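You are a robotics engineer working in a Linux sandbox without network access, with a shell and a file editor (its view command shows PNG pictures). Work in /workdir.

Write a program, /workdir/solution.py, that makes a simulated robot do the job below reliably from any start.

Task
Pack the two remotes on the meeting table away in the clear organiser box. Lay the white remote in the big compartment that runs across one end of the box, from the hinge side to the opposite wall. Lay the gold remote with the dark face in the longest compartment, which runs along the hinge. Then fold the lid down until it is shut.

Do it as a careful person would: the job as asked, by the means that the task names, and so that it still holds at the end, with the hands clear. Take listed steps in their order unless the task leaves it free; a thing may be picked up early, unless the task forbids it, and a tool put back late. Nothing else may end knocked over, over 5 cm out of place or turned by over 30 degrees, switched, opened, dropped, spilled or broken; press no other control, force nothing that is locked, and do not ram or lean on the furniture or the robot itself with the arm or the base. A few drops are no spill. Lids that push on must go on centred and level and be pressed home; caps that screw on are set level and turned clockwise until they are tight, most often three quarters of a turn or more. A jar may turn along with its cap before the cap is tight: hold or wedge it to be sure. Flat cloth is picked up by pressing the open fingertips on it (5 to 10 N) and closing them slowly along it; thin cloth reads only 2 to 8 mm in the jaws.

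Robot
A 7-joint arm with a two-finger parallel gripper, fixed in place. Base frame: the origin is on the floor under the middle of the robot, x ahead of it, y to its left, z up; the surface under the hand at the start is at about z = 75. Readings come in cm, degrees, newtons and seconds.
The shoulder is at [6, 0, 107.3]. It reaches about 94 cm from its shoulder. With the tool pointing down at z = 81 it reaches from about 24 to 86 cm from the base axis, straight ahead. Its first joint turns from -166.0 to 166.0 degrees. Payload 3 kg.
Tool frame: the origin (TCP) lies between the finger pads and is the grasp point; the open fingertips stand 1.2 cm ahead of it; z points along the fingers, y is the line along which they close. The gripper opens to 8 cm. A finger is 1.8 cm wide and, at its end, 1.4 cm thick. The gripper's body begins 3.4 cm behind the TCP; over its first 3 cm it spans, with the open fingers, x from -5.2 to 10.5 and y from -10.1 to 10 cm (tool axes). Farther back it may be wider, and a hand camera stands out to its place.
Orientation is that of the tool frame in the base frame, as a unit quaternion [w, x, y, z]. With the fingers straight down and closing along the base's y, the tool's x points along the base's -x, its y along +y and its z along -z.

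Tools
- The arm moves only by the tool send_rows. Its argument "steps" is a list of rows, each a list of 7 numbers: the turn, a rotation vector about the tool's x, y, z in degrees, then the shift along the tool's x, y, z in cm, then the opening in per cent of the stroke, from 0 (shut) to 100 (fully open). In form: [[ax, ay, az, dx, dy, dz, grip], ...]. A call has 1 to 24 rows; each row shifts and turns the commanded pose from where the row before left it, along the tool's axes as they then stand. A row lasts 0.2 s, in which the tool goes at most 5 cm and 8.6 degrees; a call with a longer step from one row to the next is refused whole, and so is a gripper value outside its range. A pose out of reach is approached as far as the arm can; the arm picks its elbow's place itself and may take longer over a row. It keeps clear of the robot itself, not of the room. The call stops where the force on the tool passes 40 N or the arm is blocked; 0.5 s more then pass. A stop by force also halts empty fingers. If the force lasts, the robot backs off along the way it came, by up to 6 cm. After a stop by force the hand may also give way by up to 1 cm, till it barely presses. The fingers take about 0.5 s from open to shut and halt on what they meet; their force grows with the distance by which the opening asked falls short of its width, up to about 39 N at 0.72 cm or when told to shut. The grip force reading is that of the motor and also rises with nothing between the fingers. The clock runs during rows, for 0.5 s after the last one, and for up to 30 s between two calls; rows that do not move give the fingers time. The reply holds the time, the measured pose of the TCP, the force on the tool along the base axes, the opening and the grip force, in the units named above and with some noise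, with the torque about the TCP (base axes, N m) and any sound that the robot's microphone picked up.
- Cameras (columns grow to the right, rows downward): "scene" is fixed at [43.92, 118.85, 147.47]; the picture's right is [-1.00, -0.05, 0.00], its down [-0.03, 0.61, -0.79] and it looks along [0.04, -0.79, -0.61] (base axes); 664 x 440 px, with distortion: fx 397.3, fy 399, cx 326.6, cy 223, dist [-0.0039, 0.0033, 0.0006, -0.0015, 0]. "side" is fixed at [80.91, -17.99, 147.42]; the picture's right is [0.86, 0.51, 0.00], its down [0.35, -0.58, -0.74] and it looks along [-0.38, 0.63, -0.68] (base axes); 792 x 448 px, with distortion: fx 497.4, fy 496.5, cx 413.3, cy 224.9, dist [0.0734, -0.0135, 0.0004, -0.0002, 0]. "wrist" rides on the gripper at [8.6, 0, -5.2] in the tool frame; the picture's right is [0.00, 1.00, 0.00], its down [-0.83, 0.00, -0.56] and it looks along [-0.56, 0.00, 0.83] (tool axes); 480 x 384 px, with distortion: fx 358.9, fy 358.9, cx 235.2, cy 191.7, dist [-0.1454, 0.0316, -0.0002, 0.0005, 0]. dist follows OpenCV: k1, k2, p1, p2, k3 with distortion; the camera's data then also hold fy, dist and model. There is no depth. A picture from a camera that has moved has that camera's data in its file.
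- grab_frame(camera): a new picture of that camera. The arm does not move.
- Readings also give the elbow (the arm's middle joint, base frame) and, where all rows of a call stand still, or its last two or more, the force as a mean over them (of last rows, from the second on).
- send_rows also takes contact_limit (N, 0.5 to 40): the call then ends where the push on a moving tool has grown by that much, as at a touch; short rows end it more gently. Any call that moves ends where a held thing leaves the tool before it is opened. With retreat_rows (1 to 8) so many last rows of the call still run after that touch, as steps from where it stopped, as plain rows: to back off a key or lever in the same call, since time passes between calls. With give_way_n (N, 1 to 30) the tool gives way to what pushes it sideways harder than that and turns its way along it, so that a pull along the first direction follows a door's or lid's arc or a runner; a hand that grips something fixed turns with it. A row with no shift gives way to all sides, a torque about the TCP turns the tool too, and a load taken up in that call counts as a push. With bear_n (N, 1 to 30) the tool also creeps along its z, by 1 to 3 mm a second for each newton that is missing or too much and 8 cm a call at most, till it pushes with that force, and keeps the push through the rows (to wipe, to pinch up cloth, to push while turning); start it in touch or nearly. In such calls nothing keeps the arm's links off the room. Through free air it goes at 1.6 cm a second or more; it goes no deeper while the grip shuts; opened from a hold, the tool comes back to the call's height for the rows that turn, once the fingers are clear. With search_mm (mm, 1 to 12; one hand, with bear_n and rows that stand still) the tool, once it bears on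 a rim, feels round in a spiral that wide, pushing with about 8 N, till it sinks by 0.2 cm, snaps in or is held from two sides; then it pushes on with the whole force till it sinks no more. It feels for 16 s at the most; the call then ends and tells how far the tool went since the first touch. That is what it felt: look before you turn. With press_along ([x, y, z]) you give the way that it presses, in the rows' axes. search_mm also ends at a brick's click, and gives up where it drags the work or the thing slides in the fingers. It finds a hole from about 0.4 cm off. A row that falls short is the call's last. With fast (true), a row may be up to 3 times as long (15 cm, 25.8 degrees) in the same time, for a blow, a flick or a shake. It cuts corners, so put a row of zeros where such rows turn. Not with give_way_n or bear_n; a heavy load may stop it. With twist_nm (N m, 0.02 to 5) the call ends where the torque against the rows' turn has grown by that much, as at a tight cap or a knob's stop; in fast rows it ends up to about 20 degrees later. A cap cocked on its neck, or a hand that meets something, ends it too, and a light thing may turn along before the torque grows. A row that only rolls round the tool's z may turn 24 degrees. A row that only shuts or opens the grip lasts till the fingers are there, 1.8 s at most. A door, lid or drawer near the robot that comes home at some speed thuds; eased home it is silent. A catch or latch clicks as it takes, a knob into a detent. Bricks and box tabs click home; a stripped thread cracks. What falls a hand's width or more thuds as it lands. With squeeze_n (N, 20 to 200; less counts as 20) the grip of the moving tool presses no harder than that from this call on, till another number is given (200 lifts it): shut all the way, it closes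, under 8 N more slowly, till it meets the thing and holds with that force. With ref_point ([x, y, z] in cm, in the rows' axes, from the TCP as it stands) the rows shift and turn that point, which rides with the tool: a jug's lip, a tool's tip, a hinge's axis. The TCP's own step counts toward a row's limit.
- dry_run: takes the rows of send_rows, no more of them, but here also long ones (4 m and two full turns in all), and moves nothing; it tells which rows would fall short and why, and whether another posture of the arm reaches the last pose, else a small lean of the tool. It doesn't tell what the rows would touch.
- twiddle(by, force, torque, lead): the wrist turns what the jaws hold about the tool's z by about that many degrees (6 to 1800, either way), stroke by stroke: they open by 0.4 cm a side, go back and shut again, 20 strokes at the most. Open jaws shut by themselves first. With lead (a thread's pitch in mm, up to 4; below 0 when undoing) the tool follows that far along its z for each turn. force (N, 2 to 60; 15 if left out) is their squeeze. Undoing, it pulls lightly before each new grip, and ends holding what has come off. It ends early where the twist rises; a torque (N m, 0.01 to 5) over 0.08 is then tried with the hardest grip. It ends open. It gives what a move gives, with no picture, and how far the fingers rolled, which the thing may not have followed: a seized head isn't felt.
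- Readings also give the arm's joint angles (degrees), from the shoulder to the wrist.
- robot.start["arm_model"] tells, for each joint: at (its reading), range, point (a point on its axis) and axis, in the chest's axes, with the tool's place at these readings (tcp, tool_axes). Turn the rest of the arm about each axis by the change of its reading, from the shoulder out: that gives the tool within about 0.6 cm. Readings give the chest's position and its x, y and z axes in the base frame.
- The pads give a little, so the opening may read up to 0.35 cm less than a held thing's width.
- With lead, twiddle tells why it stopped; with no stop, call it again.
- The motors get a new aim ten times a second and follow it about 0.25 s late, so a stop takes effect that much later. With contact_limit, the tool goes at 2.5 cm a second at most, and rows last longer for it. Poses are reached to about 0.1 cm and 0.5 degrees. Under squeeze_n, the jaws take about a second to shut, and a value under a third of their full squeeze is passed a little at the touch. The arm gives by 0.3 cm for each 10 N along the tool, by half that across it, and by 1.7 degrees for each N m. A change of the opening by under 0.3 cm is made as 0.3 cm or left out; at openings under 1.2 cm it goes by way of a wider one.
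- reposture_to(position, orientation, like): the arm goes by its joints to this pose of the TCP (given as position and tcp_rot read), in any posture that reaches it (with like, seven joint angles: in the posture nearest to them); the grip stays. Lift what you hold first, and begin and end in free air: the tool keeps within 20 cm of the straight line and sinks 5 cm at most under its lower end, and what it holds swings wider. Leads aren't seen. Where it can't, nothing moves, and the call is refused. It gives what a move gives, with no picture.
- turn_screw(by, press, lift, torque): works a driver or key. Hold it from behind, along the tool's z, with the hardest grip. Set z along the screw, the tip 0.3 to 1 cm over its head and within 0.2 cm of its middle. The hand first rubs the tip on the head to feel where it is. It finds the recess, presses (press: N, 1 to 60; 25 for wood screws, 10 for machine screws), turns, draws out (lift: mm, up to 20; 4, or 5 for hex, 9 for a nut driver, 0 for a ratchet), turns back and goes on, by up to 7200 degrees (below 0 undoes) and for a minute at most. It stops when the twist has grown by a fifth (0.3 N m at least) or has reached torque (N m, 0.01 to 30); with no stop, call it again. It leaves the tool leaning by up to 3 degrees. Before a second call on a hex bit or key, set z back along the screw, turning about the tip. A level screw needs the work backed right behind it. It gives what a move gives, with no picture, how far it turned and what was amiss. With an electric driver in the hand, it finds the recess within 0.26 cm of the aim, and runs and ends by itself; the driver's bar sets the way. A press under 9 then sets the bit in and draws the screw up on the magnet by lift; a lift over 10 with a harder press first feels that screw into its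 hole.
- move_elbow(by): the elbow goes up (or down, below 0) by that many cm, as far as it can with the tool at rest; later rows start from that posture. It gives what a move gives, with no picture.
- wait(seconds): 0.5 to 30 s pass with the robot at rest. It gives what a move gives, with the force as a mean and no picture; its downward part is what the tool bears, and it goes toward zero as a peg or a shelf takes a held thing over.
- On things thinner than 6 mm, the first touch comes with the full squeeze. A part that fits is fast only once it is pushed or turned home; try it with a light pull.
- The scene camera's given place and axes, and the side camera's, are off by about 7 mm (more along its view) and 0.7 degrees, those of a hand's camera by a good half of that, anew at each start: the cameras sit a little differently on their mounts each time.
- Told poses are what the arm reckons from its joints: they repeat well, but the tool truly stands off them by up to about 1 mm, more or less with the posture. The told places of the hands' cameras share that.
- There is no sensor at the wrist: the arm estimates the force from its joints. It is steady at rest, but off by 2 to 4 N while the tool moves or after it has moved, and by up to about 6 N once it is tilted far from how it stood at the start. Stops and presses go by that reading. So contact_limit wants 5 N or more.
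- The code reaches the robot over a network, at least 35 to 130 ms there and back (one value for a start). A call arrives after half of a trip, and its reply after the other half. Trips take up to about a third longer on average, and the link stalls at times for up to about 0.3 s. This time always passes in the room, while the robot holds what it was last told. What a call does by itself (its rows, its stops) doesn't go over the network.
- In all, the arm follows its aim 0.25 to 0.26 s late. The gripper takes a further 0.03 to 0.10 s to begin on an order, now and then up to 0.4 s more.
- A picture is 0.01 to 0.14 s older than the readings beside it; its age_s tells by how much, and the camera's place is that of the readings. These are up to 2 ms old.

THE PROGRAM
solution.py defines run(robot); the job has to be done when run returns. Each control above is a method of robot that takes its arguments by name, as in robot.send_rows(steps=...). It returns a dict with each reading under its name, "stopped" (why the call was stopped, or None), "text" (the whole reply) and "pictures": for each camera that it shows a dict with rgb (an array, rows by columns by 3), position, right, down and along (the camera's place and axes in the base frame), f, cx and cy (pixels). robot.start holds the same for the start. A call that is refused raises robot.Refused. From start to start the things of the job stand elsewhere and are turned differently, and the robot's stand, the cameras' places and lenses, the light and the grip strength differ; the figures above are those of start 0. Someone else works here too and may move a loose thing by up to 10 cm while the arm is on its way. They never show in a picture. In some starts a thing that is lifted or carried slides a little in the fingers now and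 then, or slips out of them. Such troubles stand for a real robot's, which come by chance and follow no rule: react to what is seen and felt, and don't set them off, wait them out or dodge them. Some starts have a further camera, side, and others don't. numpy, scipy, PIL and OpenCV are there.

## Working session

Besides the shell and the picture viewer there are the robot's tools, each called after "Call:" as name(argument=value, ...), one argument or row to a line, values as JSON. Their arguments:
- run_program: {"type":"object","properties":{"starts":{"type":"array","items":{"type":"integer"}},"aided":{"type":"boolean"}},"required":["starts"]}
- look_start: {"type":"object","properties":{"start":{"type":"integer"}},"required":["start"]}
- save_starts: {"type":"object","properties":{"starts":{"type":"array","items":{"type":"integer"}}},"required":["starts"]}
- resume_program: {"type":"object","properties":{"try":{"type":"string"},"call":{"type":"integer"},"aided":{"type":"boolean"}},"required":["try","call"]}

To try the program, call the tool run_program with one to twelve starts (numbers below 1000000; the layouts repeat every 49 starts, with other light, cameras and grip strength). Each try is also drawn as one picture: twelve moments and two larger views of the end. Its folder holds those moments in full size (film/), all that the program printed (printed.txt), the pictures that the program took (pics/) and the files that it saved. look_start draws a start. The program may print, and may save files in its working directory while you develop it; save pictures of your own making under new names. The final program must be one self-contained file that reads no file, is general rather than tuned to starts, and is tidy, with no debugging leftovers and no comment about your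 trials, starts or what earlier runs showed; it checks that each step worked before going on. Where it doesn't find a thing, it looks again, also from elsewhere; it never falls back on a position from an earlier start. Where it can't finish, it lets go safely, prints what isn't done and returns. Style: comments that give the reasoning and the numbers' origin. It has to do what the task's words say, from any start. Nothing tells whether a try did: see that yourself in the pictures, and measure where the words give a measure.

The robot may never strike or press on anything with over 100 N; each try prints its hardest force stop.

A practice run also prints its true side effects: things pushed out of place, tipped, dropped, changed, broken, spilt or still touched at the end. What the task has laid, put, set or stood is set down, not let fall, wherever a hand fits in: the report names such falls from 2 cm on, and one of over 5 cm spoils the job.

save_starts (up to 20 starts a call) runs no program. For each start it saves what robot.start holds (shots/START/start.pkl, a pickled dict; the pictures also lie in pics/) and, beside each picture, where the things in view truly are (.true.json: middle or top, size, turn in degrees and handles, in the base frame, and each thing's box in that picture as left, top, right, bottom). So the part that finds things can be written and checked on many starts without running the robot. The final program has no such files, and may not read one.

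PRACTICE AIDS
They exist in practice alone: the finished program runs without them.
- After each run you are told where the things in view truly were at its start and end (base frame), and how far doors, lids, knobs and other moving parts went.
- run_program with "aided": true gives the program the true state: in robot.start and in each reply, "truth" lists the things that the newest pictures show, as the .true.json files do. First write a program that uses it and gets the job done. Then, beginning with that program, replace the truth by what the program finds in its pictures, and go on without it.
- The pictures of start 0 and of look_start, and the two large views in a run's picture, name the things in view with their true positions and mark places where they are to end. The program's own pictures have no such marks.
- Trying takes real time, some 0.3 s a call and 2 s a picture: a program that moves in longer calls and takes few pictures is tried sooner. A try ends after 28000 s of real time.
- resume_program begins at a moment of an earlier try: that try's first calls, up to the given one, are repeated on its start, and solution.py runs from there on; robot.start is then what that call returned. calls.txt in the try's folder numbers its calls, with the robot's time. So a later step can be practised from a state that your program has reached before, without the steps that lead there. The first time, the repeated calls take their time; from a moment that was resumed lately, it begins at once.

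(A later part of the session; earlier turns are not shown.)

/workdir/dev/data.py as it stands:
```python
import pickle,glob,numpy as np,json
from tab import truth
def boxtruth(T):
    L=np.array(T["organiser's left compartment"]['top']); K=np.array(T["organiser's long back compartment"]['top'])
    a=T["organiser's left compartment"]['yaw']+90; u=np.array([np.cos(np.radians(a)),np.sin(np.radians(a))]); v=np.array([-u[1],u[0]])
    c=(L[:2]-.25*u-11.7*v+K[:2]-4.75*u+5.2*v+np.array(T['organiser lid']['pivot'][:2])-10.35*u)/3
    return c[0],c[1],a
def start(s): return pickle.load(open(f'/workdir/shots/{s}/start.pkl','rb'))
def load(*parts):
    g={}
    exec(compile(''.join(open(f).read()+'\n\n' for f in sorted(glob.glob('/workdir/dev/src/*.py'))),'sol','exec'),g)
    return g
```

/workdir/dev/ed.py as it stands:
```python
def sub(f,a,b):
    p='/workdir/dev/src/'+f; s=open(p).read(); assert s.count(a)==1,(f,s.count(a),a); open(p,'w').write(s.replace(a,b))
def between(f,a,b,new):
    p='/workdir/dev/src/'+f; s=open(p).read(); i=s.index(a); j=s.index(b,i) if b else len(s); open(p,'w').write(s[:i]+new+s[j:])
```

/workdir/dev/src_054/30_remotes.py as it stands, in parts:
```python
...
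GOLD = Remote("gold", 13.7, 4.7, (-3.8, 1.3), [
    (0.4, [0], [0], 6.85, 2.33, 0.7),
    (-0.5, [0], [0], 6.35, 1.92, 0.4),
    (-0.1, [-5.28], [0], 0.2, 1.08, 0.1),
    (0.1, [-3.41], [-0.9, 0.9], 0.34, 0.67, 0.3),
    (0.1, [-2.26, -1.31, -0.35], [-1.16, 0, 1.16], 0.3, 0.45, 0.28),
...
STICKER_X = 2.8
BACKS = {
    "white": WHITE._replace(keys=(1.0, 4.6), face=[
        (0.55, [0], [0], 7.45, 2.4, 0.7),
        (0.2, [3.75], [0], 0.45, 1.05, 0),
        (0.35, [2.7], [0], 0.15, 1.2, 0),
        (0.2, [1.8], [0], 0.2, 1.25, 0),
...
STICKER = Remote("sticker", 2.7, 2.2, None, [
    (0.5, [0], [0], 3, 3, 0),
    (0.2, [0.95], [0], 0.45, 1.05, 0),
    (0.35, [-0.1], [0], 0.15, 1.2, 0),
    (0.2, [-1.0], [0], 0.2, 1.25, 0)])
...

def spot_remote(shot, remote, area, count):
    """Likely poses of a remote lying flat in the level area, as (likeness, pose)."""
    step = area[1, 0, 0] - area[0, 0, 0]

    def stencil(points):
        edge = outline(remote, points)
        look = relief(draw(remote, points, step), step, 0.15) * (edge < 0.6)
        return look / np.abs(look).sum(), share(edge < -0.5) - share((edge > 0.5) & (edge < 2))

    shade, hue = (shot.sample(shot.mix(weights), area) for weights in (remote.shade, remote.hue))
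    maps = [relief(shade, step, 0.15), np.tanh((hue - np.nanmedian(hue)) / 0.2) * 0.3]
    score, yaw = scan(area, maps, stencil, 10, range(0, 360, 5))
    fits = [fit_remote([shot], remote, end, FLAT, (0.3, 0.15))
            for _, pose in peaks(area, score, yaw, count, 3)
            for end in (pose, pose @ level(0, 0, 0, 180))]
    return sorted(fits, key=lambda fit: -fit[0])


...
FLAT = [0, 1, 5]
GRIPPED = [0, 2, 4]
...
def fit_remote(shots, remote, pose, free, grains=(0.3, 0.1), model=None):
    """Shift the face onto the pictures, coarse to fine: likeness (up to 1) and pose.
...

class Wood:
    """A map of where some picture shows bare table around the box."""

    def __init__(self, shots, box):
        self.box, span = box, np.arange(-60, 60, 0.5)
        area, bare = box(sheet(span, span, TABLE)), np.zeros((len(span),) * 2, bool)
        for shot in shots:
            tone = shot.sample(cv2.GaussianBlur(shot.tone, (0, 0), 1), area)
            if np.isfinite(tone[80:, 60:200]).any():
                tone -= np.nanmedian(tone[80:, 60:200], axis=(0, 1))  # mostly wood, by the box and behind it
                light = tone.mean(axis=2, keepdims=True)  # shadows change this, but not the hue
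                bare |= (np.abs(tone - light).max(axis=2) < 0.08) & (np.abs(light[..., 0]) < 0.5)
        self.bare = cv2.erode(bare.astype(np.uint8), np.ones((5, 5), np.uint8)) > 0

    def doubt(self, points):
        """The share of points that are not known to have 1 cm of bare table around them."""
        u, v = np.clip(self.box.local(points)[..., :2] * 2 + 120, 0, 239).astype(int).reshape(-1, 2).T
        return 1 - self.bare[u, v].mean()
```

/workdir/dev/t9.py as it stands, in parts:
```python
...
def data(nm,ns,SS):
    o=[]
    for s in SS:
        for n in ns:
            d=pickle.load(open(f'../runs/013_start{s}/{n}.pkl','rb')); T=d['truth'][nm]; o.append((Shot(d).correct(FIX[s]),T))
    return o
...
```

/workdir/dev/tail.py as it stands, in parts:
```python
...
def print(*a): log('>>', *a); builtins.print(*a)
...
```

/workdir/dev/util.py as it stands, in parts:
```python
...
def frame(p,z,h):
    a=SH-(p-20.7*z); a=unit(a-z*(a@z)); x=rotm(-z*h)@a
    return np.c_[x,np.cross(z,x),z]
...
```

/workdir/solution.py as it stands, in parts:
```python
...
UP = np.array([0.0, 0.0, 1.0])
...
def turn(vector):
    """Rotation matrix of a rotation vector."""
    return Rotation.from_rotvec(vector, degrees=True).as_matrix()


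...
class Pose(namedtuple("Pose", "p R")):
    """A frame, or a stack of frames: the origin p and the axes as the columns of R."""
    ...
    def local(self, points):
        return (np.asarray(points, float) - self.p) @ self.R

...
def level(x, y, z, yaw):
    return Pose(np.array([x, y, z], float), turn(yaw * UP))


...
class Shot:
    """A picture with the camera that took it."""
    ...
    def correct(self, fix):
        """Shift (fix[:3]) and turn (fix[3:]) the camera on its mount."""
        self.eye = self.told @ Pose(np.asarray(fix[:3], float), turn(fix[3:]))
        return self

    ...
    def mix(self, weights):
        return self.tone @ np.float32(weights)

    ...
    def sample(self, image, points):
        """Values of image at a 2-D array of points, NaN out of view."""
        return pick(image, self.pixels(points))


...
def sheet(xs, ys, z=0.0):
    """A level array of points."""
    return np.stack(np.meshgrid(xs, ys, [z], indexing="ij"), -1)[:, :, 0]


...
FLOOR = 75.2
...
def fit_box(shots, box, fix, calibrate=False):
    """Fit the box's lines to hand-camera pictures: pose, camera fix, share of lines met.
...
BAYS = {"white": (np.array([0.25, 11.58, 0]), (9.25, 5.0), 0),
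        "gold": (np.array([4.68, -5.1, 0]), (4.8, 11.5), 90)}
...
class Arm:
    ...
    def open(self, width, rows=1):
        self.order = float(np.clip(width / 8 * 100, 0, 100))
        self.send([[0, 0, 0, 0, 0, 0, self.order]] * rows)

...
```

View /workdir/dev/m1.png

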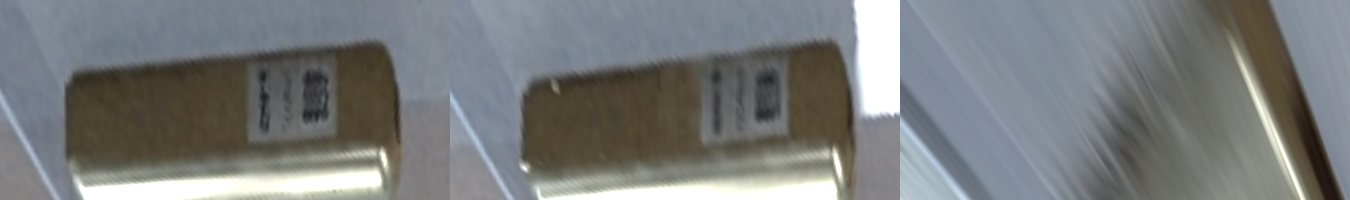

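Call:
run_program(
  starts=[224,225,226,227,228,229,230,231,232,233,234,235],
)

```text
start 224: the program ran to its end; ended at 177 s after 100 calls; force stops 0; side effects: none; picture: runs/062_start224/film.png
truly, at the start (base frame, cm): white office remote middle [59.5, -41.7, 75.9], turned 164.0 degrees; organiser's left compartment top [37.7, -53.7, 75.2], turned 180.0 degrees; gold remote middle [16.4, -30.5, 75.9], turned -156.0 degrees; organiser's long back compartment top [20.8, -58.2, 75.2], turned 180.0 degrees; organiser lid middle [26.0, -64.1, 90.4], turned to 86.0 degrees (shut 0.0, open 191.0)
truly, at the end (base frame, cm): white office remote middle [37.6, -53.1, 76.1], turned -179.0 degrees; organiser's left compartment top [37.7, -53.7, 75.2], turned -180.0 degrees; gold remote middle [18.2, -57.4, 76.1], turned -95.0 degrees; organiser's long back compartment top [20.8, -58.1, 75.2], turned -180.0 degrees; organiser lid middle [26.0, -53.6, 81.3], turned to -0.0 degrees (shut 0.0, open 191.0); organiser latch middle [26.0, -43.0, 80.0], turned to 26.0 degrees (shut 0.0, open 80.0); organiser box middle [26.0, -53.4, 77.7], turned -180.0 degrees; mode key middle [19.1, -56.4, 77.1], slid to -0.0 (shut 0.0, open 0.1); eco key middle [17.0, -56.2, 77.1], slid to -0.0 (shut 0.0, open 0.1); timer key middle [16.1, -56.1, 77.1], slid to -0.0 (shut 0.0, open 0.1); minus key middle [15.0, -56.3, 77.1], slid to -0.0 (shut 0.0, open 0.1); fan key middle [19.0, -57.5, 77.1], slid to -0.0 (shut 0.0, open 0.1); sleep key middle [17.9, -57.4, 77.1], slid to -0.0 (shut 0.0, open 0.1); lock key middle [36.2, -49.2, 77.1], slid to -0.0 (shut 0.0, open 0.1); quiet key middle [16.9, -57.3, 77.1], slid to -0.0 (shut 0.0, open 0.1); clean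 key middle [16.0, -57.2, 77.1], slid to -0.0 (shut 0.0, open 0.1)
truly, parts that move: organiser lid turns from 0 (shut) to 191 (open) degrees: 86 at the start, -0 to 86 on the way, -0 at the end; organiser latch turns from 0 (shut) to 80 (open) degrees: 26 at the start, 26 to 26 on the way, 26 at the end; mode key slides from 0 (shut) to 1 (open) mm: -0 at the start, -0 to -0 on the way, -0 at the end; fan key slides from 0 (shut) to 1 (open) mm: -0 at the start, -0 to -0 on the way, -0 at the end; power key slides from 0 (shut) to 1 (open) mm: -0 at the start, -0 to -0 on the way, -0 at the end; minus key slides from 0 (shut) to 1 (open) mm: -0 at the start, -0 to -0 on the way, -0 at the end; plus key slides from 0 (shut) to 1 (open) mm: -0 at the start, -0 to -0 on the way, -0 at the end; swing key slides from 0 (shut) to 1 (open) mm: -0 at the start, -0 to -0 on the way, -0 at the end

start 225: the program ran to its end; ended at 173 s after 94 calls; force stops 0; side effects: gold remote was let fall 2 cm into its place; picture: runs/062_start225/film.png
truly, at the start (base frame, cm): white office remote middle [38.3, 46.5, 75.9], turned -7.0 degrees; organiser's left compartment top [53.7, 42.7, 75.2], turned -90.0 degrees; gold remote middle [34.7, 26.9, 75.9], turned 45.0 degrees; organiser's long back compartment top [58.2, 25.8, 75.2], turned -90.0 degrees; organiser lid middle [64.1, 31.0, 90.4], turned to 86.0 degrees (shut 0.0, open 191.0); organiser latch middle [62.0, 31.0, 101.0], turned to 26.0 degrees (shut 0.0, open 80.0); minus key middle [36.4, 23.9, 76.9], slid to -0.0 (shut 0.0, open 0.1); timer key middle [35.5, 24.5, 76.9], slid to -0.0 (shut 0.0, open 0.1); eco key middle [34.8, 25.2, 76.9], slid to -0.0 (shut 0.0, open 0.1);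 clean key middle [36.3, 25.3, 76.9], slid to -0.0 (shut 0.0, open 0.1); plus key middle [37.7, 25.2, 76.9], slid to -0.0 (shut 0.0, open 0.1); swing key middle [34.1, 25.8, 76.9], slid to -0.0 (shut 0.0, open 0.1); quiet key middle [35.6, 26.0, 76.9], slid to -0.0 (shut 0.0, open 0.1); lock key middle [37.1, 26.1, 76.9], slid to -0.0 (shut 0.0, open 0.1); sleep key middle [35.0, 26.6, 76.9], slid to -0.0 (shut 0.0, open 0.1); light key middle [36.4, 26.8, 76.9], slid to -0.0 (shut 0.0, open 0.1)
truly, at the end (base frame, cm): white office remote middle [53.3, 42.5, 76.1], turned -90.0 degrees; organiser's left compartment top [53.7, 42.7, 75.2], turned -90.0 degrees; gold remote middle [57.3, 26.9, 76.1], turned -5.0 degrees; organiser's long back compartment top [58.1, 25.8, 75.2], turned -90.0 degrees; organiser lid middle [53.6, 31.0, 81.3], turned to -0.0 degrees (shut 0.0, open 191.0); organiser latch middle [43.0, 31.0, 80.0], turned to 26.0 degrees (shut 0.0, open 80.0); organiser box middle [53.4, 31.0, 77.7], turned -90.0 degrees; timer key middle [56.0, 24.8, 77.1], slid to -0.0 (shut 0.0, open 0.1); eco key middle [56.1, 25.7, 77.1], slid to -0.0 (shut 0.0, open 0.1); minus key middle [56.1, 23.6, 77.1], slid to -0.0 (shut 0.0, open 0.1); swing key middle [56.2, 26.7, 77.1], slid to -0.0 (shut 0.0, open 0.1); mode key middle [56.3, 27.8, 77.1], slid to -0.0 (shut 0.0, open 0.1); quiet key middle [57.2, 25.6, 77.1], slid to -0.0 (shut 0.0, open 0.1); sleep key middle [57.3, 26.6, 77.1], slid to -0.0 (shut 0.0, open 0.1); fan key middle [57.4, 27.7, 77.1], slid to -0.0 (shut 0.0, open 0.1); plus key middle [57.9, 23.5, 77.1], slid to -0.0 (shut 0.0, open 0.1)
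truly, parts that move: organiser lid turns from 0 (shut) to 191 (open) degrees: 86 at the start, -0 to 86.2 on the way, -0 at the end; organiser latch turns from 0 (shut) to 80 (open) degrees: 26 at the start, 26 to 26 on the way, 26 at the end; minus key slides from 0 (shut) to 1 (open) mm: -0 at the start, -0 to -0 on the way, -0 at the end; timer key slides from 0 (shut) to 1 (open) mm: -0 at the start, -0 to -0 on the way, -0 at the end; eco key slides from 0 (shut) to 1 (open) mm: -0 at the start, -0 to -0 on the way, -0 at the end; clean key slides from 0 (shut) to 1 (open) mm: -0 at the start, -0 to -0 on the way, -0 at the end; plus key slides from 0 (shut) to 1 (open) mm: -0 at the start, -0 to -0 on the way, -0 at the end; swing key slides from 0 (shut) to 1 (open) mm: -0 at the start, -0 to -0 on the way, -0 at the end

start 226: the program ran to its end; ended at 209 s after 97 calls; force stops 0; side effects: gold remote was let fall 3 cm into its place; picture: runs/062_start226/film.png
truly, at the start (base frame, cm): white office remote middle [44.2, 61.8, 75.9], turned -2.0 degrees; organiser's left compartment top [58.7, 42.7, 75.2], turned -90.0 degrees; gold remote middle [38.0, 36.8, 75.9], turned 117.0 degrees; organiser's long back compartment top [63.2, 25.8, 75.2], turned -90.0 degrees; organiser lid middle [69.1, 31.0, 90.4], turned to 86.0 degrees (shut 0.0, open 191.0)
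truly, at the end (base frame, cm): white office remote middle [58.3, 42.6, 76.1], turned 90.0 degrees; organiser's left compartment top [58.8, 42.7, 75.2], turned -90.0 degrees; gold remote middle [62.5, 27.3, 76.1], turned 173.0 degrees; organiser's long back compartment top [63.2, 25.8, 75.2], turned -90.0 degrees; organiser lid middle [58.7, 31.0, 81.3], turned to -0.0 degrees (shut 0.0, open 191.0); organiser latch middle [48.0, 31.0, 80.0], turned to 26.0 degrees (shut 0.0, open 80.0); organiser box middle [58.5, 31.0, 77.7], turned -90.0 degrees; power key middle [61.3, 26.6, 77.1], slid to -0.0 (shut 0.0, open 0.1); turbo key middle [61.4, 27.7, 77.1], slid to -0.0 (shut 0.0, open 0.1); fan key middle [62.4, 26.4, 77.1], slid to -0.0 (shut 0.0, open 0.1); sleep key middle [62.6, 27.6, 77.1], slid to -0.0 (shut 0.0, open 0.1); plus key middle [62.0, 30.7, 77.1], slid to -0.0 (shut 0.0, open 0.1); mode key middle [63.6, 26.3, 77.1], slid to -0.0 (shut 0.0, open 0.1); swing key middle [63.7, 27.4, 77.1], slid to -0.0 (shut 0.0, open 0.1); minus key middle [63.8, 30.5, 77.1], slid to -0.0 (shut 0.0, open 0.1); minus key middle [57.1, 41.1, 77.1], slid to -0.0 (shut 0.0, open 0.1)
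truly, parts that move: organiser lid turns from 0 (shut) to 191 (open) degrees: 86 at the start, -0 to 86 on the way, -0 at the end; organiser latch turns from 0 (shut) to 80 (open) degrees: 26 at the start, 26 to 26 on the way, 26 at the end; mode key slides from 0 (shut) to 1 (open) mm: -0 at the start, -0 to -0 on the way, -0 at the end; minus key slides from 0 (shut) to 1 (open) mm: -0 at the start, -0 to -0 on the way, -0 at the end; fan key slides from 0 (shut) to 1 (open) mm: -0 at the start, -0 to -0 on the way, -0 at the end; plus key slides from 0 (shut) to 1 (open) mm: -0 at the start, -0 to -0 on the way, -0 at the end; power key slides from 0 (shut) to 1 (open) mm: -0 at the start, -0 to -0 on the way, -0 at the end; timer key slides from 0 (shut) to 1 (open) mm: -0 at the start, -0 to -0 on the way, -0 at the end

start 227: the program ran to its end; ended at 176 s after 99 calls; force stops 0; side effects: none; picture: runs/062_start227/film.png
truly, at the start (base frame, cm): white office remote middle [62.0, -46.5, 75.9], turned 179.0 degrees; organiser's left compartment top [37.7, -58.7, 75.2], turned 180.0 degrees; gold remote middle [5.8, -34.8, 75.9], turned 88.0 degrees; organiser's long back compartment top [20.8, -63.2, 75.2], turned 180.0 degrees; organiser lid middle [26.0, -69.1, 90.4], turned to 86.0 degrees (shut 0.0, open 191.0); organiser latch middle [26.0, -67.0, 101.0], turned to 26.0 degrees (shut 0.0, open 80.0)
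truly, at the end (base frame, cm): white office remote middle [37.5, -58.5, 76.1], turned 180.0 degrees; organiser's left compartment top [37.7, -58.8, 75.2], turned 180.0 degrees; gold remote middle [22.0, -62.3, 76.1], turned 86.0 degrees; organiser's long back compartment top [20.8, -63.2, 75.2], turned 180.0 degrees; organiser lid middle [26.0, -58.7, 81.3], turned to -0.0 degrees (shut 0.0, open 191.0); organiser latch middle [26.0, -48.0, 80.0], turned to 26.0 degrees (shut 0.0, open 80.0); organiser box middle [26.0, -58.5, 77.7], turned 180.0 degrees; power key middle [21.2, -61.1, 77.1], slid to -0.0 (shut 0.0, open 0.1); turbo key middle [22.4, -61.2, 77.1], slid to -0.0 (shut 0.0, open 0.1); light key middle [23.3, -61.2, 77.1], slid to -0.0 (shut 0.0, open 0.1); plus key middle [25.3, -61.6, 77.1], slid to -0.0 (shut 0.0, open 0.1); fan key middle [21.1, -62.2, 77.1], slid to -0.0 (shut 0.0, open 0.1); sleep key middle [22.3, -62.3, 77.1], slid to -0.0 (shut 0.0, open 0.1); quiet key middle [23.2, -62.4, 77.1], slid to -0.0 (shut 0.0, open 0.1); lock key middle [36.2, -54.5, 77.1], slid to -0.0 (shut 0.0, open 0.1); light key middle [36.2, -55.6, 77.1], slid to -0.0 (shut 0.0, open 0.1)
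truly, parts that move: organiser lid turns from 0 (shut) to 191 (open) degrees: 86 at the start, -0 to 86 on the way, -0 at the end; organiser latch turns from 0 (shut) to 80 (open) degrees: 26 at the start, 26 to 26 on the way, 26 at the end; plus key slides from 0 (shut) to 1 (open) mm: -0 at the start, -0 to -0 on the way, -0 at the end; fan key slides from 0 (shut) to 1 (open) mm: -0 at the start, -0 to -0 on the way, -0 at the end; power key slides from 0 (shut) to 1 (open) mm: -0 at the start, -0 to -0 on the way, -0 at the end; mode key slides from 0 (shut) to 1 (open) mm: -0 at the start, -0 to -0 on the way, -0 at the end; minus key slides from 0 (shut) to 1 (open) mm: -0 at the start, -0 to -0 on the way, -0 at the end; timer key slides from 0 (shut) to 1 (open) mm: -0 at the start, -0 to -0 on the way, -0 at the end

start 228: the program ran to its end; ended at 179 s after 100 calls; force stops 0; side effects: gold remote was let fall 3 cm into its place; picture: runs/062_start228/film.png
truly, at the start (base frame, cm): white office remote middle [41.0, 62.6, 75.9], turned -53.0 degrees; organiser's left compartment top [58.7, 37.7, 75.2], turned -90.0 degrees; gold remote middle [40.6, 24.4, 75.9], turned -153.0 degrees; organiser's long back compartment top [63.2, 20.8, 75.2], turned -90.0 degrees; organiser lid middle [69.1, 26.0, 90.4], turned to 86.0 degrees (shut 0.0, open 191.0); organiser latch middle [67.0, 26.0, 101.0], turned to 26.0 degrees (shut 0.0, open 80.0); pen barrel middle [56.1, 0.9, 75.6], turned 176.0 degrees; pen barrel middle [58.7, -2.9, 75.6], turned 146.0 degrees; pen cap middle [61.1, 1.5, 75.8], turned 81.0 degrees
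truly, at the end (base frame, cm): white office remote middle [58.3, 37.5, 76.1], turned -90.0 degrees; organiser's left compartment top [58.8, 37.7, 75.2], turned -90.0 degrees; gold remote middle [62.7, 22.1, 76.1], turned 174.0 degrees; organiser's long back compartment top [63.2, 20.9, 75.2], turned -90.0 degrees; organiser lid middle [58.7, 26.0, 81.3], turned to -0.0 degrees (shut 0.0, open 191.0); organiser latch middle [48.0, 26.0, 80.0], turned to 26.0 degrees (shut 0.0, open 80.0); organiser box middle [58.5, 26.0, 77.7], turned -90.0 degrees; power key middle [61.5, 21.4, 77.1], slid to -0.0 (shut 0.0, open 0.1); turbo key middle [61.6, 22.6, 77.1], slid to -0.0 (shut 0.0, open 0.1); light key middle [61.7, 23.5, 77.1], slid to -0.0 (shut 0.0, open 0.1); fan key middle [62.6, 21.3, 77.1], slid to -0.0 (shut 0.0, open 0.1); sleep key middle [62.7, 22.4, 77.1], slid to -0.0 (shut 0.0, open 0.1); plus key middle [62.2, 25.5, 77.1], slid to -0.0 (shut 0.0, open 0.1); mode key middle [63.8, 21.2, 77.1], slid to -0.0 (shut 0.0, open 0.1); swing key middle [63.9, 22.3, 77.1], slid to -0.0 (shut 0.0, open 0.1); lock key middle [54.3, 36.3, 77.1], slid to -0.0 (shut 0.0, open 0.1)
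truly, parts that move: organiser lid turns from 0 (shut) to 191 (open) degrees: 86 at the start, -0 to 86 on the way, -0 at the end; organiser latch turns from 0 (shut) to 80 (open) degrees: 26 at the start, 26 to 26 on the way, 26 at the end; mode key slides from 0 (shut) to 1 (open) mm: -0 at the start, -0 to -0 on the way, -0 at the end; fan key slides from 0 (shut) to 1 (open) mm: -0 at the start, -0 to -0 on the way, -0 at the end; swing key slides from 0 (shut) to 1 (open) mm: -0 at the start, -0 to -0 on the way, -0 at the end; power key slides from 0 (shut) to 1 (open) mm: -0 at the start, -0 to -0 on the way, -0 at the end; sleep key slides from 0 (shut) to 1 (open) mm: -0 at the start, -0 to -0 on the way, -0 at the end; eco key slides from 0 (shut) to 1 (open) mm: -0 at the start, -0 to -0 on the way, -0 at the end

start 229: the program ran to its end; ended at 345 s after 208 calls; force stops 0; side effects: gold remote was let fall 4 cm into its place; picture: runs/062_start229/film.png
truly, at the start (base frame, cm): white office remote middle [21.0, 77.1, 75.9], turned -71.0 degrees; organiser's left compartment top [42.3, 53.7, 75.2], turned 0.0 degrees; gold remote middle [34.9, 32.2, 75.9], turned -150.0 degrees; organiser's long back compartment top [59.2, 58.2, 75.2], turned 0.0 degrees; organiser lid middle [54.0, 64.1, 90.4], turned to 86.0 degrees (shut 0.0, open 191.0)
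truly, at the end (base frame, cm): white office remote middle [42.2, 53.5, 76.1], turned 180.0 degrees; organiser's left compartment top [42.3, 53.8, 75.2], turned 0.0 degrees; gold remote middle [60.7, 57.6, 76.1], turned -97.0 degrees; organiser's long back compartment top [59.2, 58.2, 75.2], turned 0.0 degrees; organiser lid middle [54.0, 53.7, 81.3], turned to -0.0 degrees (shut 0.0, open 191.0); organiser latch middle [54.0, 43.0, 80.0], turned to 26.0 degrees (shut 0.0, open 80.0); minus key middle [43.7, 52.3, 77.1], slid to -0.0 (shut 0.0, open 0.1); power key middle [42.2, 52.3, 77.1], slid to -0.0 (shut 0.0, open 0.1); plus key middle [40.7, 52.3, 77.1], slid to -0.0 (shut 0.0, open 0.1); mode key middle [43.1, 53.9, 77.1], slid to -0.0 (shut 0.0, open 0.1); fan key middle [41.3, 53.9, 77.1], slid to -0.0 (shut 0.0, open 0.1); swing key middle [43.5, 55.3, 77.1], slid to -0.0 (shut 0.0, open 0.1); sleep key middle [42.2, 55.3, 77.1], slid to -0.0 (shut 0.0, open 0.1); turbo key middle [41.0, 55.3, 77.1], slid to -0.0 (shut 0.0, open 0.1); eco key middle [43.5, 56.3, 77.1], slid to -0.0 (shut 0.0, open 0.1); organiser box middle [54.0, 53.5, 77.7], turned 0.0 degrees
truly, parts that move: organiser lid turns from 0 (shut) to 191 (open) degrees: 86 at the start, -0 to 86 on the way, -0 at the end; organiser latch turns from 0 (shut) to 80 (open) degrees: 26 at the start, 26 to 26 on the way, 26 at the end; minus key slides from 0 (shut) to 1 (open) mm: -0 at the start, -0 to -0 on the way, -0 at the end; mode key slides from 0 (shut) to 1 (open) mm: -0 at the start, -0 to -0 on the way, -0 at the end; quiet key slides from 0 (shut) to 1 (open) mm: -0 at the start, -0 to -0 on the way, -0 at the end; sleep key slides from 0 (shut) to 1 (open) mm: -0 at the start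, -0 to -0 on the way, -0 at the end; fan key slides from 0 (shut) to 1 (open) mm: -0 at the start, -0 to -0 on the way, -0 at the end; plus key slides from 0 (shut) to 1 (open) mm: -0 at the start, -0 to -0 on the way, -0 at the end
Mishap: stopped in row 6: the held thing left the tool; the commanded pose is now the measured one
Mishap: stopped in row 5: the held thing left the tool; the commanded pose is now the measured one
Mishap: stopped in row 5: the held thing left the tool; the commanded pose is now the measured one
Mishap: the gold remote has slid out of sight
Mishap: stopped in row 1: the held thing left the tool; the commanded pose is now the measured one

start 230: the program ran to its end; ended at 181 s after 97 calls; force stops 0; side effects: gold remote was let fall 3 cm into its place; picture: runs/062_start230/film.png
truly, at the start (base frame, cm): white office remote middle [30.9, 67.3, 75.9], turned -125.0 degrees; organiser's left compartment top [46.7, 36.4, 75.2], turned -45.0 degrees; gold remote middle [59.6, 2.4, 75.9], turned 41.0 degrees; organiser's long back compartment top [61.8, 27.6, 75.2], turned -45.0 degrees; organiser lid middle [62.3, 35.4, 90.4], turned to 86.0 degrees (shut 0.0, open 191.0); organiser latch middle [60.8, 33.9, 101.0], turned to 26.0 degrees (shut 0.0, open 80.0); organiser box middle [54.8, 27.9, 77.7], turned -45.0 degrees
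truly, at the end (base frame, cm): white office remote middle [46.6, 36.3, 76.1], turned -44.0 degrees; organiser's left compartment top [46.7, 36.4, 75.2], turned -45.0 degrees; gold remote middle [61.2, 27.1, 76.1], turned 52.0 degrees; organiser's long back compartment top [61.8, 27.6, 75.2], turned -45.0 degrees; organiser lid middle [55.0, 28.1, 81.3], turned to -0.0 degrees (shut 0.0, open 191.0); organiser latch middle [47.4, 20.5, 80.0], turned to 26.0 degrees (shut 0.0, open 80.0); lock key middle [44.8, 32.6, 77.1], slid to -0.0 (shut 0.0, open 0.1); clean key middle [43.9, 33.5, 77.1], slid to -0.0 (shut 0.0, open 0.1); light key middle [45.5, 33.4, 77.1], slid to -0.0 (shut 0.0, open 0.1); quiet key middle [44.6, 34.3, 77.1], slid to -0.0 (shut 0.0, open 0.1); timer key middle [43.0, 34.4, 77.1], slid to -0.0 (shut 0.0, open 0.1); turbo key middle [46.3, 34.1, 77.1], slid to -0.0 (shut 0.0, open 0.1); organiser box middle [54.8, 27.9, 77.7], turned -45.0 degrees; sleep key middle [45.4, 35.0, 77.1], slid to -0.0 (shut 0.0, open 0.1); eco key middle [43.7, 35.2, 77.1], slid to -0.0 (shut 0.0, open 0.1); fan key middle [47.0, 35.4, 77.1], slid to -0.0 (shut 0.0, open 0.1)
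truly, parts that move: organiser lid turns from 0 (shut) to 191 (open) degrees: 86 at the start, -0 to 86 on the way, -0 at the end; organiser latch turns from 0 (shut) to 80 (open) degrees: 26 at the start, 26 to 26 on the way, 26 at the end; power key slides from 0 (shut) to 1 (open) mm: -0 at the start, -0 to -0 on the way, -0 at the end; fan key slides from 0 (shut) to 1 (open) mm: -0 at the start, -0 to -0 on the way, -0 at the end; mode key slides from 0 (shut) to 1 (open) mm: -0 at the start, -0 to -0 on the way, -0 at the end; plus key slides from 0 (shut) to 1 (open) mm: -0 at the start, -0 to -0 on the way, -0 at the end; minus key slides from 0 (shut) to 1 (open) mm: -0 at the start, -0 to -0 on the way, -0 at the end; turbo key slides from 0 (shut) to 1 (open) mm: -0 at the start, -0 to -0 on the way, -0 at the end

start 231: the program ran to its end; ended at 170 s after 95 calls; force stops 0; side effects: gold remote was let fall 3 cm into its place; picture: runs/062_start231/film.png
truly, at the start (base frame, cm): white office remote middle [52.6, 78.2, 75.9], turned 149.0 degrees; organiser's left compartment top [58.7, 47.7, 75.2], turned -90.0 degrees; gold remote middle [37.4, 23.5, 75.9], turned -180.0 degrees; organiser's long back compartment top [63.2, 30.8, 75.2], turned -90.0 degrees; organiser lid middle [69.1, 36.0, 90.4], turned to 86.0 degrees (shut 0.0, open 191.0); organiser latch middle [67.0, 36.0, 101.0], turned to 26.0 degrees (shut 0.0, open 80.0); minus key middle [38.3, 26.8, 76.9], slid to -0.0 (shut 0.0, open 0.1); timer key middle [38.5, 25.8, 76.9], slid to -0.0 (shut 0.0, open 0.1); plus key middle [36.5, 26.8, 76.9], slid to -0.0 (shut 0.0, open 0.1); clean key middle [37.4, 25.7, 76.9], slid to -0.0 (shut 0.0, open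 0.1); eco key middle [38.5, 24.8, 76.9], slid to -0.0 (shut 0.0, open 0.1); quiet key middle [37.4, 24.8, 76.9], slid to -0.0 (shut 0.0, open 0.1); lock key middle [36.2, 25.7, 76.9], slid to -0.0 (shut 0.0, open 0.1); swing key middle [38.6, 23.9, 76.9], slid to -0.0 (shut 0.0, open 0.1); light key middle [36.2, 24.8, 76.9], slid to -0.0 (shut 0.0, open 0.1); sleep key middle [37.4, 23.8, 76.9], slid to -0.0 (shut 0.0, open 0.1)
truly, at the end (base frame, cm): white office remote middle [58.9, 47.7, 76.1], turned 91.0 degrees; organiser's left compartment top [58.8, 47.7, 75.2], turned -90.0 degrees; gold remote middle [62.8, 32.3, 76.1], turned 176.0 degrees; organiser's long back compartment top [63.2, 30.8, 75.2], turned -90.0 degrees; organiser lid middle [58.7, 36.0, 81.3], turned to -0.0 degrees (shut 0.0, open 191.0); organiser latch middle [48.0, 36.0, 80.0], turned to 26.0 degrees (shut 0.0, open 80.0); organiser box middle [58.5, 36.0, 77.7], turned -90.0 degrees; power key middle [61.6, 31.5, 77.1], slid to -0.0 (shut 0.0, open 0.1); turbo key middle [61.6, 32.7, 77.1], slid to -0.0 (shut 0.0, open 0.1); light key middle [61.7, 33.6, 77.1], slid to -0.0 (shut 0.0, open 0.1); fan key middle [62.7, 31.4, 77.1], slid to -0.0 (shut 0.0, open 0.1); sleep key middle [62.8, 32.6, 77.1], slid to -0.0 (shut 0.0, open 0.1); quiet key middle [62.9, 33.5, 77.1], slid to -0.0 (shut 0.0, open 0.1); plus key middle [62.1, 35.6, 77.1], slid to -0.0 (shut 0.0, open 0.1); clean key middle [62.9, 34.5, 77.1], slid to -0.0 (shut 0.0, open 0.1); mode key middle [63.9, 31.4, 77.1], slid to -0.0 (shut 0.0, open 0.1)
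truly, parts that move: organiser lid turns from 0 (shut) to 191 (open) degrees: 86 at the start, -0 to 86.3 on the way, -0 at the end; organiser latch turns from 0 (shut) to 80 (open) degrees: 26 at the start, 26 to 26 on the way, 26 at the end; minus key slides from 0 (shut) to 1 (open) mm: -0 at the start, -0 to -0 on the way, -0 at the end; timer key slides from 0 (shut) to 1 (open) mm: -0 at the start, -0 to -0 on the way, -0 at the end; plus key slides from 0 (shut) to 1 (open) mm: -0 at the start, -0 to -0 on the way, -0 at the end; clean key slides from 0 (shut) to 1 (open) mm: -0 at the start, -0 to -0 on the way, -0 at the end; eco key slides from 0 (shut) to 1 (open) mm: -0 at the start, -0 to -0 on the way, -0 at the end; quiet key slides from 0 (shut) to 1 (open) mm: -0 at the start, -0 to -0 on the way, -0 at the end

start 232: the program ran to its end; ended at 414 s after 198 calls; force stops 0; side effects: gold remote was let fall 3 cm into its place; picture: runs/062_start232/film.png
truly, at the start (base frame, cm): white office remote middle [81.8, 36.7, 75.9], turned -142.0 degrees; organiser's left compartment top [63.7, 37.7, 75.2], turned -90.0 degrees; gold remote middle [43.0, 16.1, 75.9], turned -21.0 degrees; organiser's long back compartment top [68.2, 20.8, 75.2], turned -90.0 degrees; organiser lid middle [74.1, 26.0, 90.4], turned to 86.0 degrees (shut 0.0, open 191.0); organiser latch middle [72.0, 26.0, 101.0], turned to 26.0 degrees (shut 0.0, open 80.0)
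truly, at the end (base frame, cm): white office remote middle [64.3, 37.8, 76.1], turned -90.0 degrees; organiser's left compartment top [64.2, 37.8, 75.2], turned -90.0 degrees; gold remote middle [68.1, 22.4, 76.1], turned -8.0 degrees; organiser's long back compartment top [68.6, 20.9, 75.2], turned -90.0 degrees; organiser lid middle [64.1, 26.1, 81.3], turned to -0.0 degrees (shut 0.0, open 191.0); organiser latch middle [53.4, 26.1, 80.0], turned to 25.9 degrees (shut 0.0, open 80.0); organiser box middle [63.9, 26.1, 77.7], turned -90.0 degrees; timer key middle [66.7, 20.4, 77.1], slid to -0.0 (shut 0.0, open 0.1); minus key middle [66.8, 19.3, 77.1], slid to -0.0 (shut 0.0, open 0.1); mode key middle [67.1, 23.4, 77.1], slid to -0.0 (shut 0.0, open 0.1); fan key middle [68.2, 23.3, 77.1], slid to -0.0 (shut 0.0, open 0.1); plus key middle [68.5, 19.0, 77.1], slid to -0.0 (shut 0.0, open 0.1); lock key middle [68.9, 20.1, 77.1], slid to -0.0 (shut 0.0, open 0.1); light key middle [69.1, 21.0, 77.1], slid to -0.0 (shut 0.0, open 0.1); power key middle [69.4, 23.1, 77.1], slid to -0.0 (shut 0.0, open 0.1); lock key middle [60.4, 36.5, 77.1], slid to -0.0 (shut 0.0, open 0.1)
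truly, parts that move: organiser lid turns from 0 (shut) to 191 (open) degrees: 86 at the start, -0 to 86.3 on the way, -0 at the end; organiser latch turns from 0 (shut) to 80 (open) degrees: 26 at the start, 25.9 to 26 on the way, 25.9 at the end; plus key slides from 0 (shut) to 1 (open) mm: -0 at the start, -0 to -0 on the way, -0 at the end; fan key slides from 0 (shut) to 1 (open) mm: -0 at the start, -0 to -0 on the way, -0 at the end; mode key slides from 0 (shut) to 1 (open) mm: -0 at the start, -0 to -0 on the way, -0 at the end; power key slides from 0 (shut) to 1 (open) mm: -0 at the start, -0 to -0 on the way, -0 at the end; minus key slides from 0 (shut) to 1 (open) mm: -0 at the start, -0 to -0 on the way, -0 at the end; lock key slides from 0 (shut) to 1 (open) mm: -0 at the start, -0 to -0 on the way, -0 at the end

start 233: the program ran to its end; ended at 209 s after 120 calls; force stops 0; side effects: gold remote was let fall 4 cm into its place; picture: runs/062_start233/film.png
truly, at the start (base frame, cm): white office remote middle [39.2, 40.5, 75.9], turned 68.0 degrees; organiser's left compartment top [58.7, 37.7, 75.2], turned -90.0 degrees; gold remote middle [36.9, 20.5, 75.9], turned 162.0 degrees; organiser's long back compartment top [63.2, 20.8, 75.2], turned -90.0 degrees; organiser lid middle [69.1, 26.0, 90.4], turned to 86.0 degrees (shut 0.0, open 191.0); organiser latch middle [67.0, 26.0, 101.0], turned to 26.0 degrees (shut 0.0, open 80.0)
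truly, at the end (base frame, cm): white office remote middle [58.3, 37.8, 76.1], turned 90.0 degrees; organiser's left compartment top [58.3, 37.8, 75.2], turned -90.0 degrees; gold remote middle [62.2, 19.4, 76.1], turned 171.0 degrees; organiser's long back compartment top [62.8, 20.9, 75.2], turned -90.0 degrees; organiser lid middle [58.3, 26.0, 81.3], turned to -0.0 degrees (shut 0.0, open 191.0); organiser latch middle [47.6, 26.0, 80.0], turned to 26.0 degrees (shut 0.0, open 80.0); organiser box middle [58.0, 26.0, 77.7], turned -90.0 degrees; power key middle [60.9, 18.8, 77.1], slid to -0.0 (shut 0.0, open 0.1); turbo key middle [61.1, 19.9, 77.1], slid to -0.0 (shut 0.0, open 0.1); light key middle [61.3, 20.8, 77.1], slid to -0.0 (shut 0.0, open 0.1); lock key middle [61.4, 21.8, 77.1], slid to -0.0 (shut 0.0, open 0.1); plus key middle [61.8, 22.8, 77.1], slid to -0.0 (shut 0.0, open 0.1); fan key middle [62.1, 18.6, 77.1], slid to -0.0 (shut 0.0, open 0.1); sleep key middle [62.3, 19.7, 77.1], slid to -0.0 (shut 0.0, open 0.1); quiet key middle [62.4, 20.7, 77.1], slid to -0.0 (shut 0.0, open 0.1); clean key middle [62.6, 21.6, 77.1], slid to -0.0 (shut 0.0, open 0.1)
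truly, parts that move: organiser lid turns from 0 (shut) to 191 (open) degrees: 86 at the start, -0 to 86 on the way, -0 at the end; organiser latch turns from 0 (shut) to 80 (open) degrees: 26 at the start, 26 to 26 on the way, 26 at the end; minus key slides from 0 (shut) to 1 (open) mm: -0 at the start, -0 to -0 on the way, -0 at the end; mode key slides from 0 (shut) to 1 (open) mm: -0 at the start, -0 to -0 on the way, -0 at the end; plus key slides from 0 (shut) to 1 (open) mm: -0 at the start, -0 to -0 on the way, -0 at the end; fan key slides from 0 (shut) to 1 (open) mm: -0 at the start, -0 to -0 on the way, -0 at the end; power key slides from 0 (shut) to 1 (open) mm: -0 at the start, -0 to -0 on the way, -0 at the end; clean key slides from 0 (shut) to 1 (open) mm: -0 at the start, -0 to -0 on the way, -0 at the end
Mishap: stopped in row 5: the held thing left the tool; the commanded pose is now the measured one

start 234: the program ran to its end; ended at 169 s after 98 calls; force stops 0; side effects: none; picture: runs/062_start234/film.png
truly, at the start (base frame, cm): white office remote middle [46.6, 66.6, 75.9], turned -168.0 degrees; organiser's left compartment top [63.7, 47.7, 75.2], turned -90.0 degrees; gold remote middle [44.0, 21.2, 75.9], turned 149.0 degrees; organiser's long back compartment top [68.2, 30.8, 75.2], turned -90.0 degrees; organiser lid middle [74.1, 36.0, 90.4], turned to 86.0 degrees (shut 0.0, open 191.0)
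truly, at the end (base frame, cm): white office remote middle [64.3, 47.6, 76.1], turned 89.0 degrees; organiser's left compartment top [63.7, 47.7, 75.2], turned -90.0 degrees; gold remote middle [67.4, 29.1, 76.1], turned 172.0 degrees; organiser's long back compartment top [68.2, 30.8, 75.2], turned -90.0 degrees; organiser lid middle [63.7, 36.0, 81.3], turned to -0.0 degrees (shut 0.0, open 191.0); organiser latch middle [53.0, 36.0, 80.0], turned to 26.0 degrees (shut 0.0, open 80.0); organiser box middle [63.4, 36.0, 77.7], turned -90.0 degrees; power key middle [66.1, 28.4, 77.1], slid to -0.0 (shut 0.0, open 0.1); turbo key middle [66.3, 29.5, 77.1], slid to -0.0 (shut 0.0, open 0.1); light key middle [66.4, 30.5, 77.1], slid to -0.0 (shut 0.0, open 0.1); lock key middle [66.6, 31.4, 77.1], slid to -0.0 (shut 0.0, open 0.1); plus key middle [67.0, 32.5, 77.1], slid to -0.0 (shut 0.0, open 0.1); fan key middle [67.3, 28.2, 77.1], slid to -0.0 (shut 0.0, open 0.1); sleep key middle [67.4, 29.4, 77.1], slid to -0.0 (shut 0.0, open 0.1); quiet key middle [67.6, 30.3, 77.1], slid to -0.0 (shut 0.0, open 0.1); mode key middle [68.4, 28.1, 77.1], slid to -0.0 (shut 0.0, open 0.1)
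truly, parts that move: organiser lid turns from 0 (shut) to 191 (open) degrees: 86 at the start, -0 to 86.2 on the way, -0 at the end; organiser latch turns from 0 (shut) to 80 (open) degrees: 26 at the start, 26 to 26 on the way, 26 at the end; minus key slides from 0 (shut) to 1 (open) mm: -0 at the start, -0 to -0 on the way, -0 at the end; plus key slides from 0 (shut) to 1 (open) mm: -0 at the start, -0 to -0 on the way, -0 at the end; timer key slides from 0 (shut) to 1 (open) mm: -0 at the start, -0 to -0 on the way, -0 at the end; clean key slides from 0 (shut) to 1 (open) mm: -0 at the start, -0 to -0 on the way, -0 at the end; eco key slides from 0 (shut) to 1 (open) mm: -0 at the start, -0 to -0 on the way, -0 at the end; swing key slides from 0 (shut) to 1 (open) mm: -0 at the start, -0 to -0 on the way, -0 at the end

start 235: the program ran to its end; ended at 505 s after 277 calls; force stops 0; side effects: none; picture: runs/062_start235/film.png
truly, at the start (base frame, cm): white office remote middle [40.4, 73.3, 75.9], turned 180.0 degrees; organiser's left compartment top [58.7, 42.7, 75.2], turned -90.0 degrees; gold remote middle [38.6, 12.1, 75.9], turned 177.0 degrees; organiser's long back compartment top [63.2, 25.8, 75.2], turned -90.0 degrees; organiser lid middle [69.1, 31.0, 90.4], turned to 86.0 degrees (shut 0.0, open 191.0); organiser latch middle [67.0, 31.0, 101.0], turned to 26.0 degrees (shut 0.0, open 80.0)
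truly, at the end (base frame, cm): white office remote middle [58.3, 42.6, 76.1], turned 91.0 degrees; organiser's left compartment top [58.8, 42.7, 75.2], turned -90.0 degrees; gold remote middle [62.6, 27.0, 76.1], turned 173.0 degrees; organiser's long back compartment top [63.2, 25.8, 75.2], turned -90.0 degrees; organiser lid middle [58.8, 31.0, 81.3], turned to -0.0 degrees (shut 0.0, open 191.0); organiser latch middle [48.1, 31.0, 80.0], turned to 26.0 degrees (shut 0.0, open 80.0); organiser box middle [58.5, 31.0, 77.7], turned -90.0 degrees; power key middle [61.3, 26.3, 77.1], slid to -0.0 (shut 0.0, open 0.1); fan key middle [62.4, 26.1, 77.1], slid to -0.0 (shut 0.0, open 0.1); plus key middle [62.1, 30.4, 77.1], slid to -0.0 (shut 0.0, open 0.1); clean key middle [62.8, 29.2, 77.1], slid to -0.0 (shut 0.0, open 0.1); mode key middle [63.6, 26.0, 77.1], slid to -0.0 (shut 0.0, open 0.1); timer key middle [64.0, 29.0, 77.1], slid to -0.0 (shut 0.0, open 0.1); minus key middle [63.9, 30.1, 77.1], slid to -0.0 (shut 0.0, open 0.1); minus key middle [57.1, 41.1, 77.1], slid to -0.0 (shut 0.0, open 0.1); power key middle [57.1, 42.6, 77.1], slid to -0.0 (shut 0.0, open 0.1)
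truly, parts that move: organiser lid turns from 0 (shut) to 191 (open) degrees: 86 at the start, -0 to 86 on the way, -0 at the end; organiser latch turns from 0 (shut) to 80 (open) degrees: 26 at the start, 26 to 26 on the way, 26 at the end; minus key slides from 0 (shut) to 1 (open) mm: -0 at the start, -0 to -0 on the way, -0 at the end; timer key slides from 0 (shut) to 1 (open) mm: -0 at the start, -0 to -0 on the way, -0 at the end; plus key slides from 0 (shut) to 1 (open) mm: -0 at the start, -0 to -0 on the way, -0 at the end; clean key slides from 0 (shut) to 1 (open) mm: -0 at the start, -0 to -0 on the way, -0 at the end; lock key slides from 0 (shut) to 1 (open) mm: -0 at the start, -0 to -0 on the way, -0 at the end; quiet key slides from 0 (shut) to 1 (open) mm: -0 at the start, -0 to -0 on the way, -0 at the end
Mishap: stopped in row 12: the held thing left the tool; the commanded pose is now the measured one
Mishap: stopped in row 7: the held thing left the tool; the commanded pose is now the measured one
Mishap: stopped in row 5: the held thing left the tool; the commanded pose is now the measured one
Mishap: stopped in row 12: the held thing left the tool; the commanded pose is now the measured one
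Mishap: stopped in row 4: the held thing left the tool; the commanded pose is now the measured one
Mishap: stopped in row 3: the held thing left the tool; the commanded pose is now the measured one
```

```bash
cd /workdir/dev; export OMP_NUM_THREADS=1 OPENBLAS_NUM_THREADS=1; cp ../solution.py good_062.py; cp -r src src_062; python3 - <<'P'
from ed import *
sub('30_remotes.py','''def spot_remote(shot, remote, area, count):
    """Likely poses of a remote lying flat in the level area, as (likeness, pose)."""''','''def spot_remote(shot, remote, area, count, frame=level(0, 0, 0, 0)):
    """Likely poses of a remote's face in an area that is level in frame, as (likeness, pose)."""''')
sub('30_remotes.py','''shot.sample(shot.mix(weights), area) for''','''shot.sample(shot.mix(weights), frame(area)) for''')
sub('30_remotes.py','''fit_remote([shot], remote, end, FLAT''','''fit_remote([shot], remote, frame @ end, FLAT''')
sub('30_remotes.py','''class Wood:''','''def fit_standing(shots, remote, bay):
    """Poses in which a remote may stand on a long edge along the x of the frame bay, as fit_fallen
    gives them.  Upright, its back mirrors the table, so that only the sticker can be relied on."""
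    area, height = sheet(np.arange(-13, 13, 0.1), np.arange(-8, 8, 0.1)), FLOOR + remote.width / 2
    looks = (remote, remote, 0), (BACKS[remote.name], STICKER, STICKER_X)
    for shot, across, (side, look, x) in itertools.product(shots, (-3, 0, 3), looks):
        wall = bay @ level(0, across, height, 0)
        wall = wall @ Pose(np.zeros(3), turn([-90 * np.sign(wall.local(shot.eye.p)[1]), 0, 0]))
        for _, seen in spot_remote(shot, look, area, 2, wall)[:2]:
            ray = seen.p - shot.eye.p  # the known height tells how far along it the remote stands
            end = turn(180 * UP * (seen.R[:, 0] @ wall.R[:, 0] < 0))
            guess = Pose(shot.eye.p + ray * (height - shot.eye.p[2]) / ray[2], wall.R @ end)
            likeness, pose = fit_remote([shot], look, guess, GRIPPED, (0.15, 0.1))
            log('     standing', look.name, across, likeness, bay.local(pose.p), pose.yaw - bay.yaw)
            if likeness > 0.6:
                yield likeness, side, pose @ level(-x, 0, 0, 0)


class Wood:''')
P
cat > t63.py <<'P'
import data,json,numpy as np,cv2,sys,time
g=data.load(); g['log']=print; globals().update(g)
np.set_printoptions(precision=2,suppress=True,linewidth=200)
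def rd(f):
    d=json.load(open(f+'.json')); d['rgb']=cv2.imread(f+'.png')[...,::-1]; return Shot(d)
R='../runs/061_start222/pics/'; box=level(53.48,31.0,0,0)
box,fix,met=fit_box([rd(R+f+'_wrist') for f in ('006','008','012')],box,np.zeros(6),True)
bay=box@level(*BAYS['gold'][0],90)
print('truth back',bay.local([60.9,30.25,77.5]))
for f in ('166','171','174'):
    t=time.time(); print(f)
    print([(round(l,2),s is GOLD,bay.local(p.p)) for l,s,p in fit_standing([rd(R+f+'_wrist').correct(fix)],GOLD,bay)],time.time()-t)
P
python3 t63.py | awk '!/standing/ || $4>0.4'
```

```text
truth back [ 4.33 -2.59 77.5 ]
166
     standing sticker -3 0.79841983 [ 1.74 -2.64 77.55] -180.00926123887854
     standing sticker 0 0.520729 [11.21 -2.29 77.55] -177.08154528940912
[(np.float32(0.8), False, array([ 4.54, -2.64, 77.55]))] 11.338677883148193
171
     standing sticker -3 0.8018849 [ 1.63 -2.66 77.55] -180.72899155178487
     standing sticker 0 0.4873662 [10.98 -2.33 77.55] -171.85683689692655
[(np.float32(0.8), False, array([ 4.43, -2.69, 77.55]))] 11.878340244293213
174
     standing sticker -3 0.495668 [-2.99 -4.32 77.55] 10.585492336486254
[] 10.391683340072632
```

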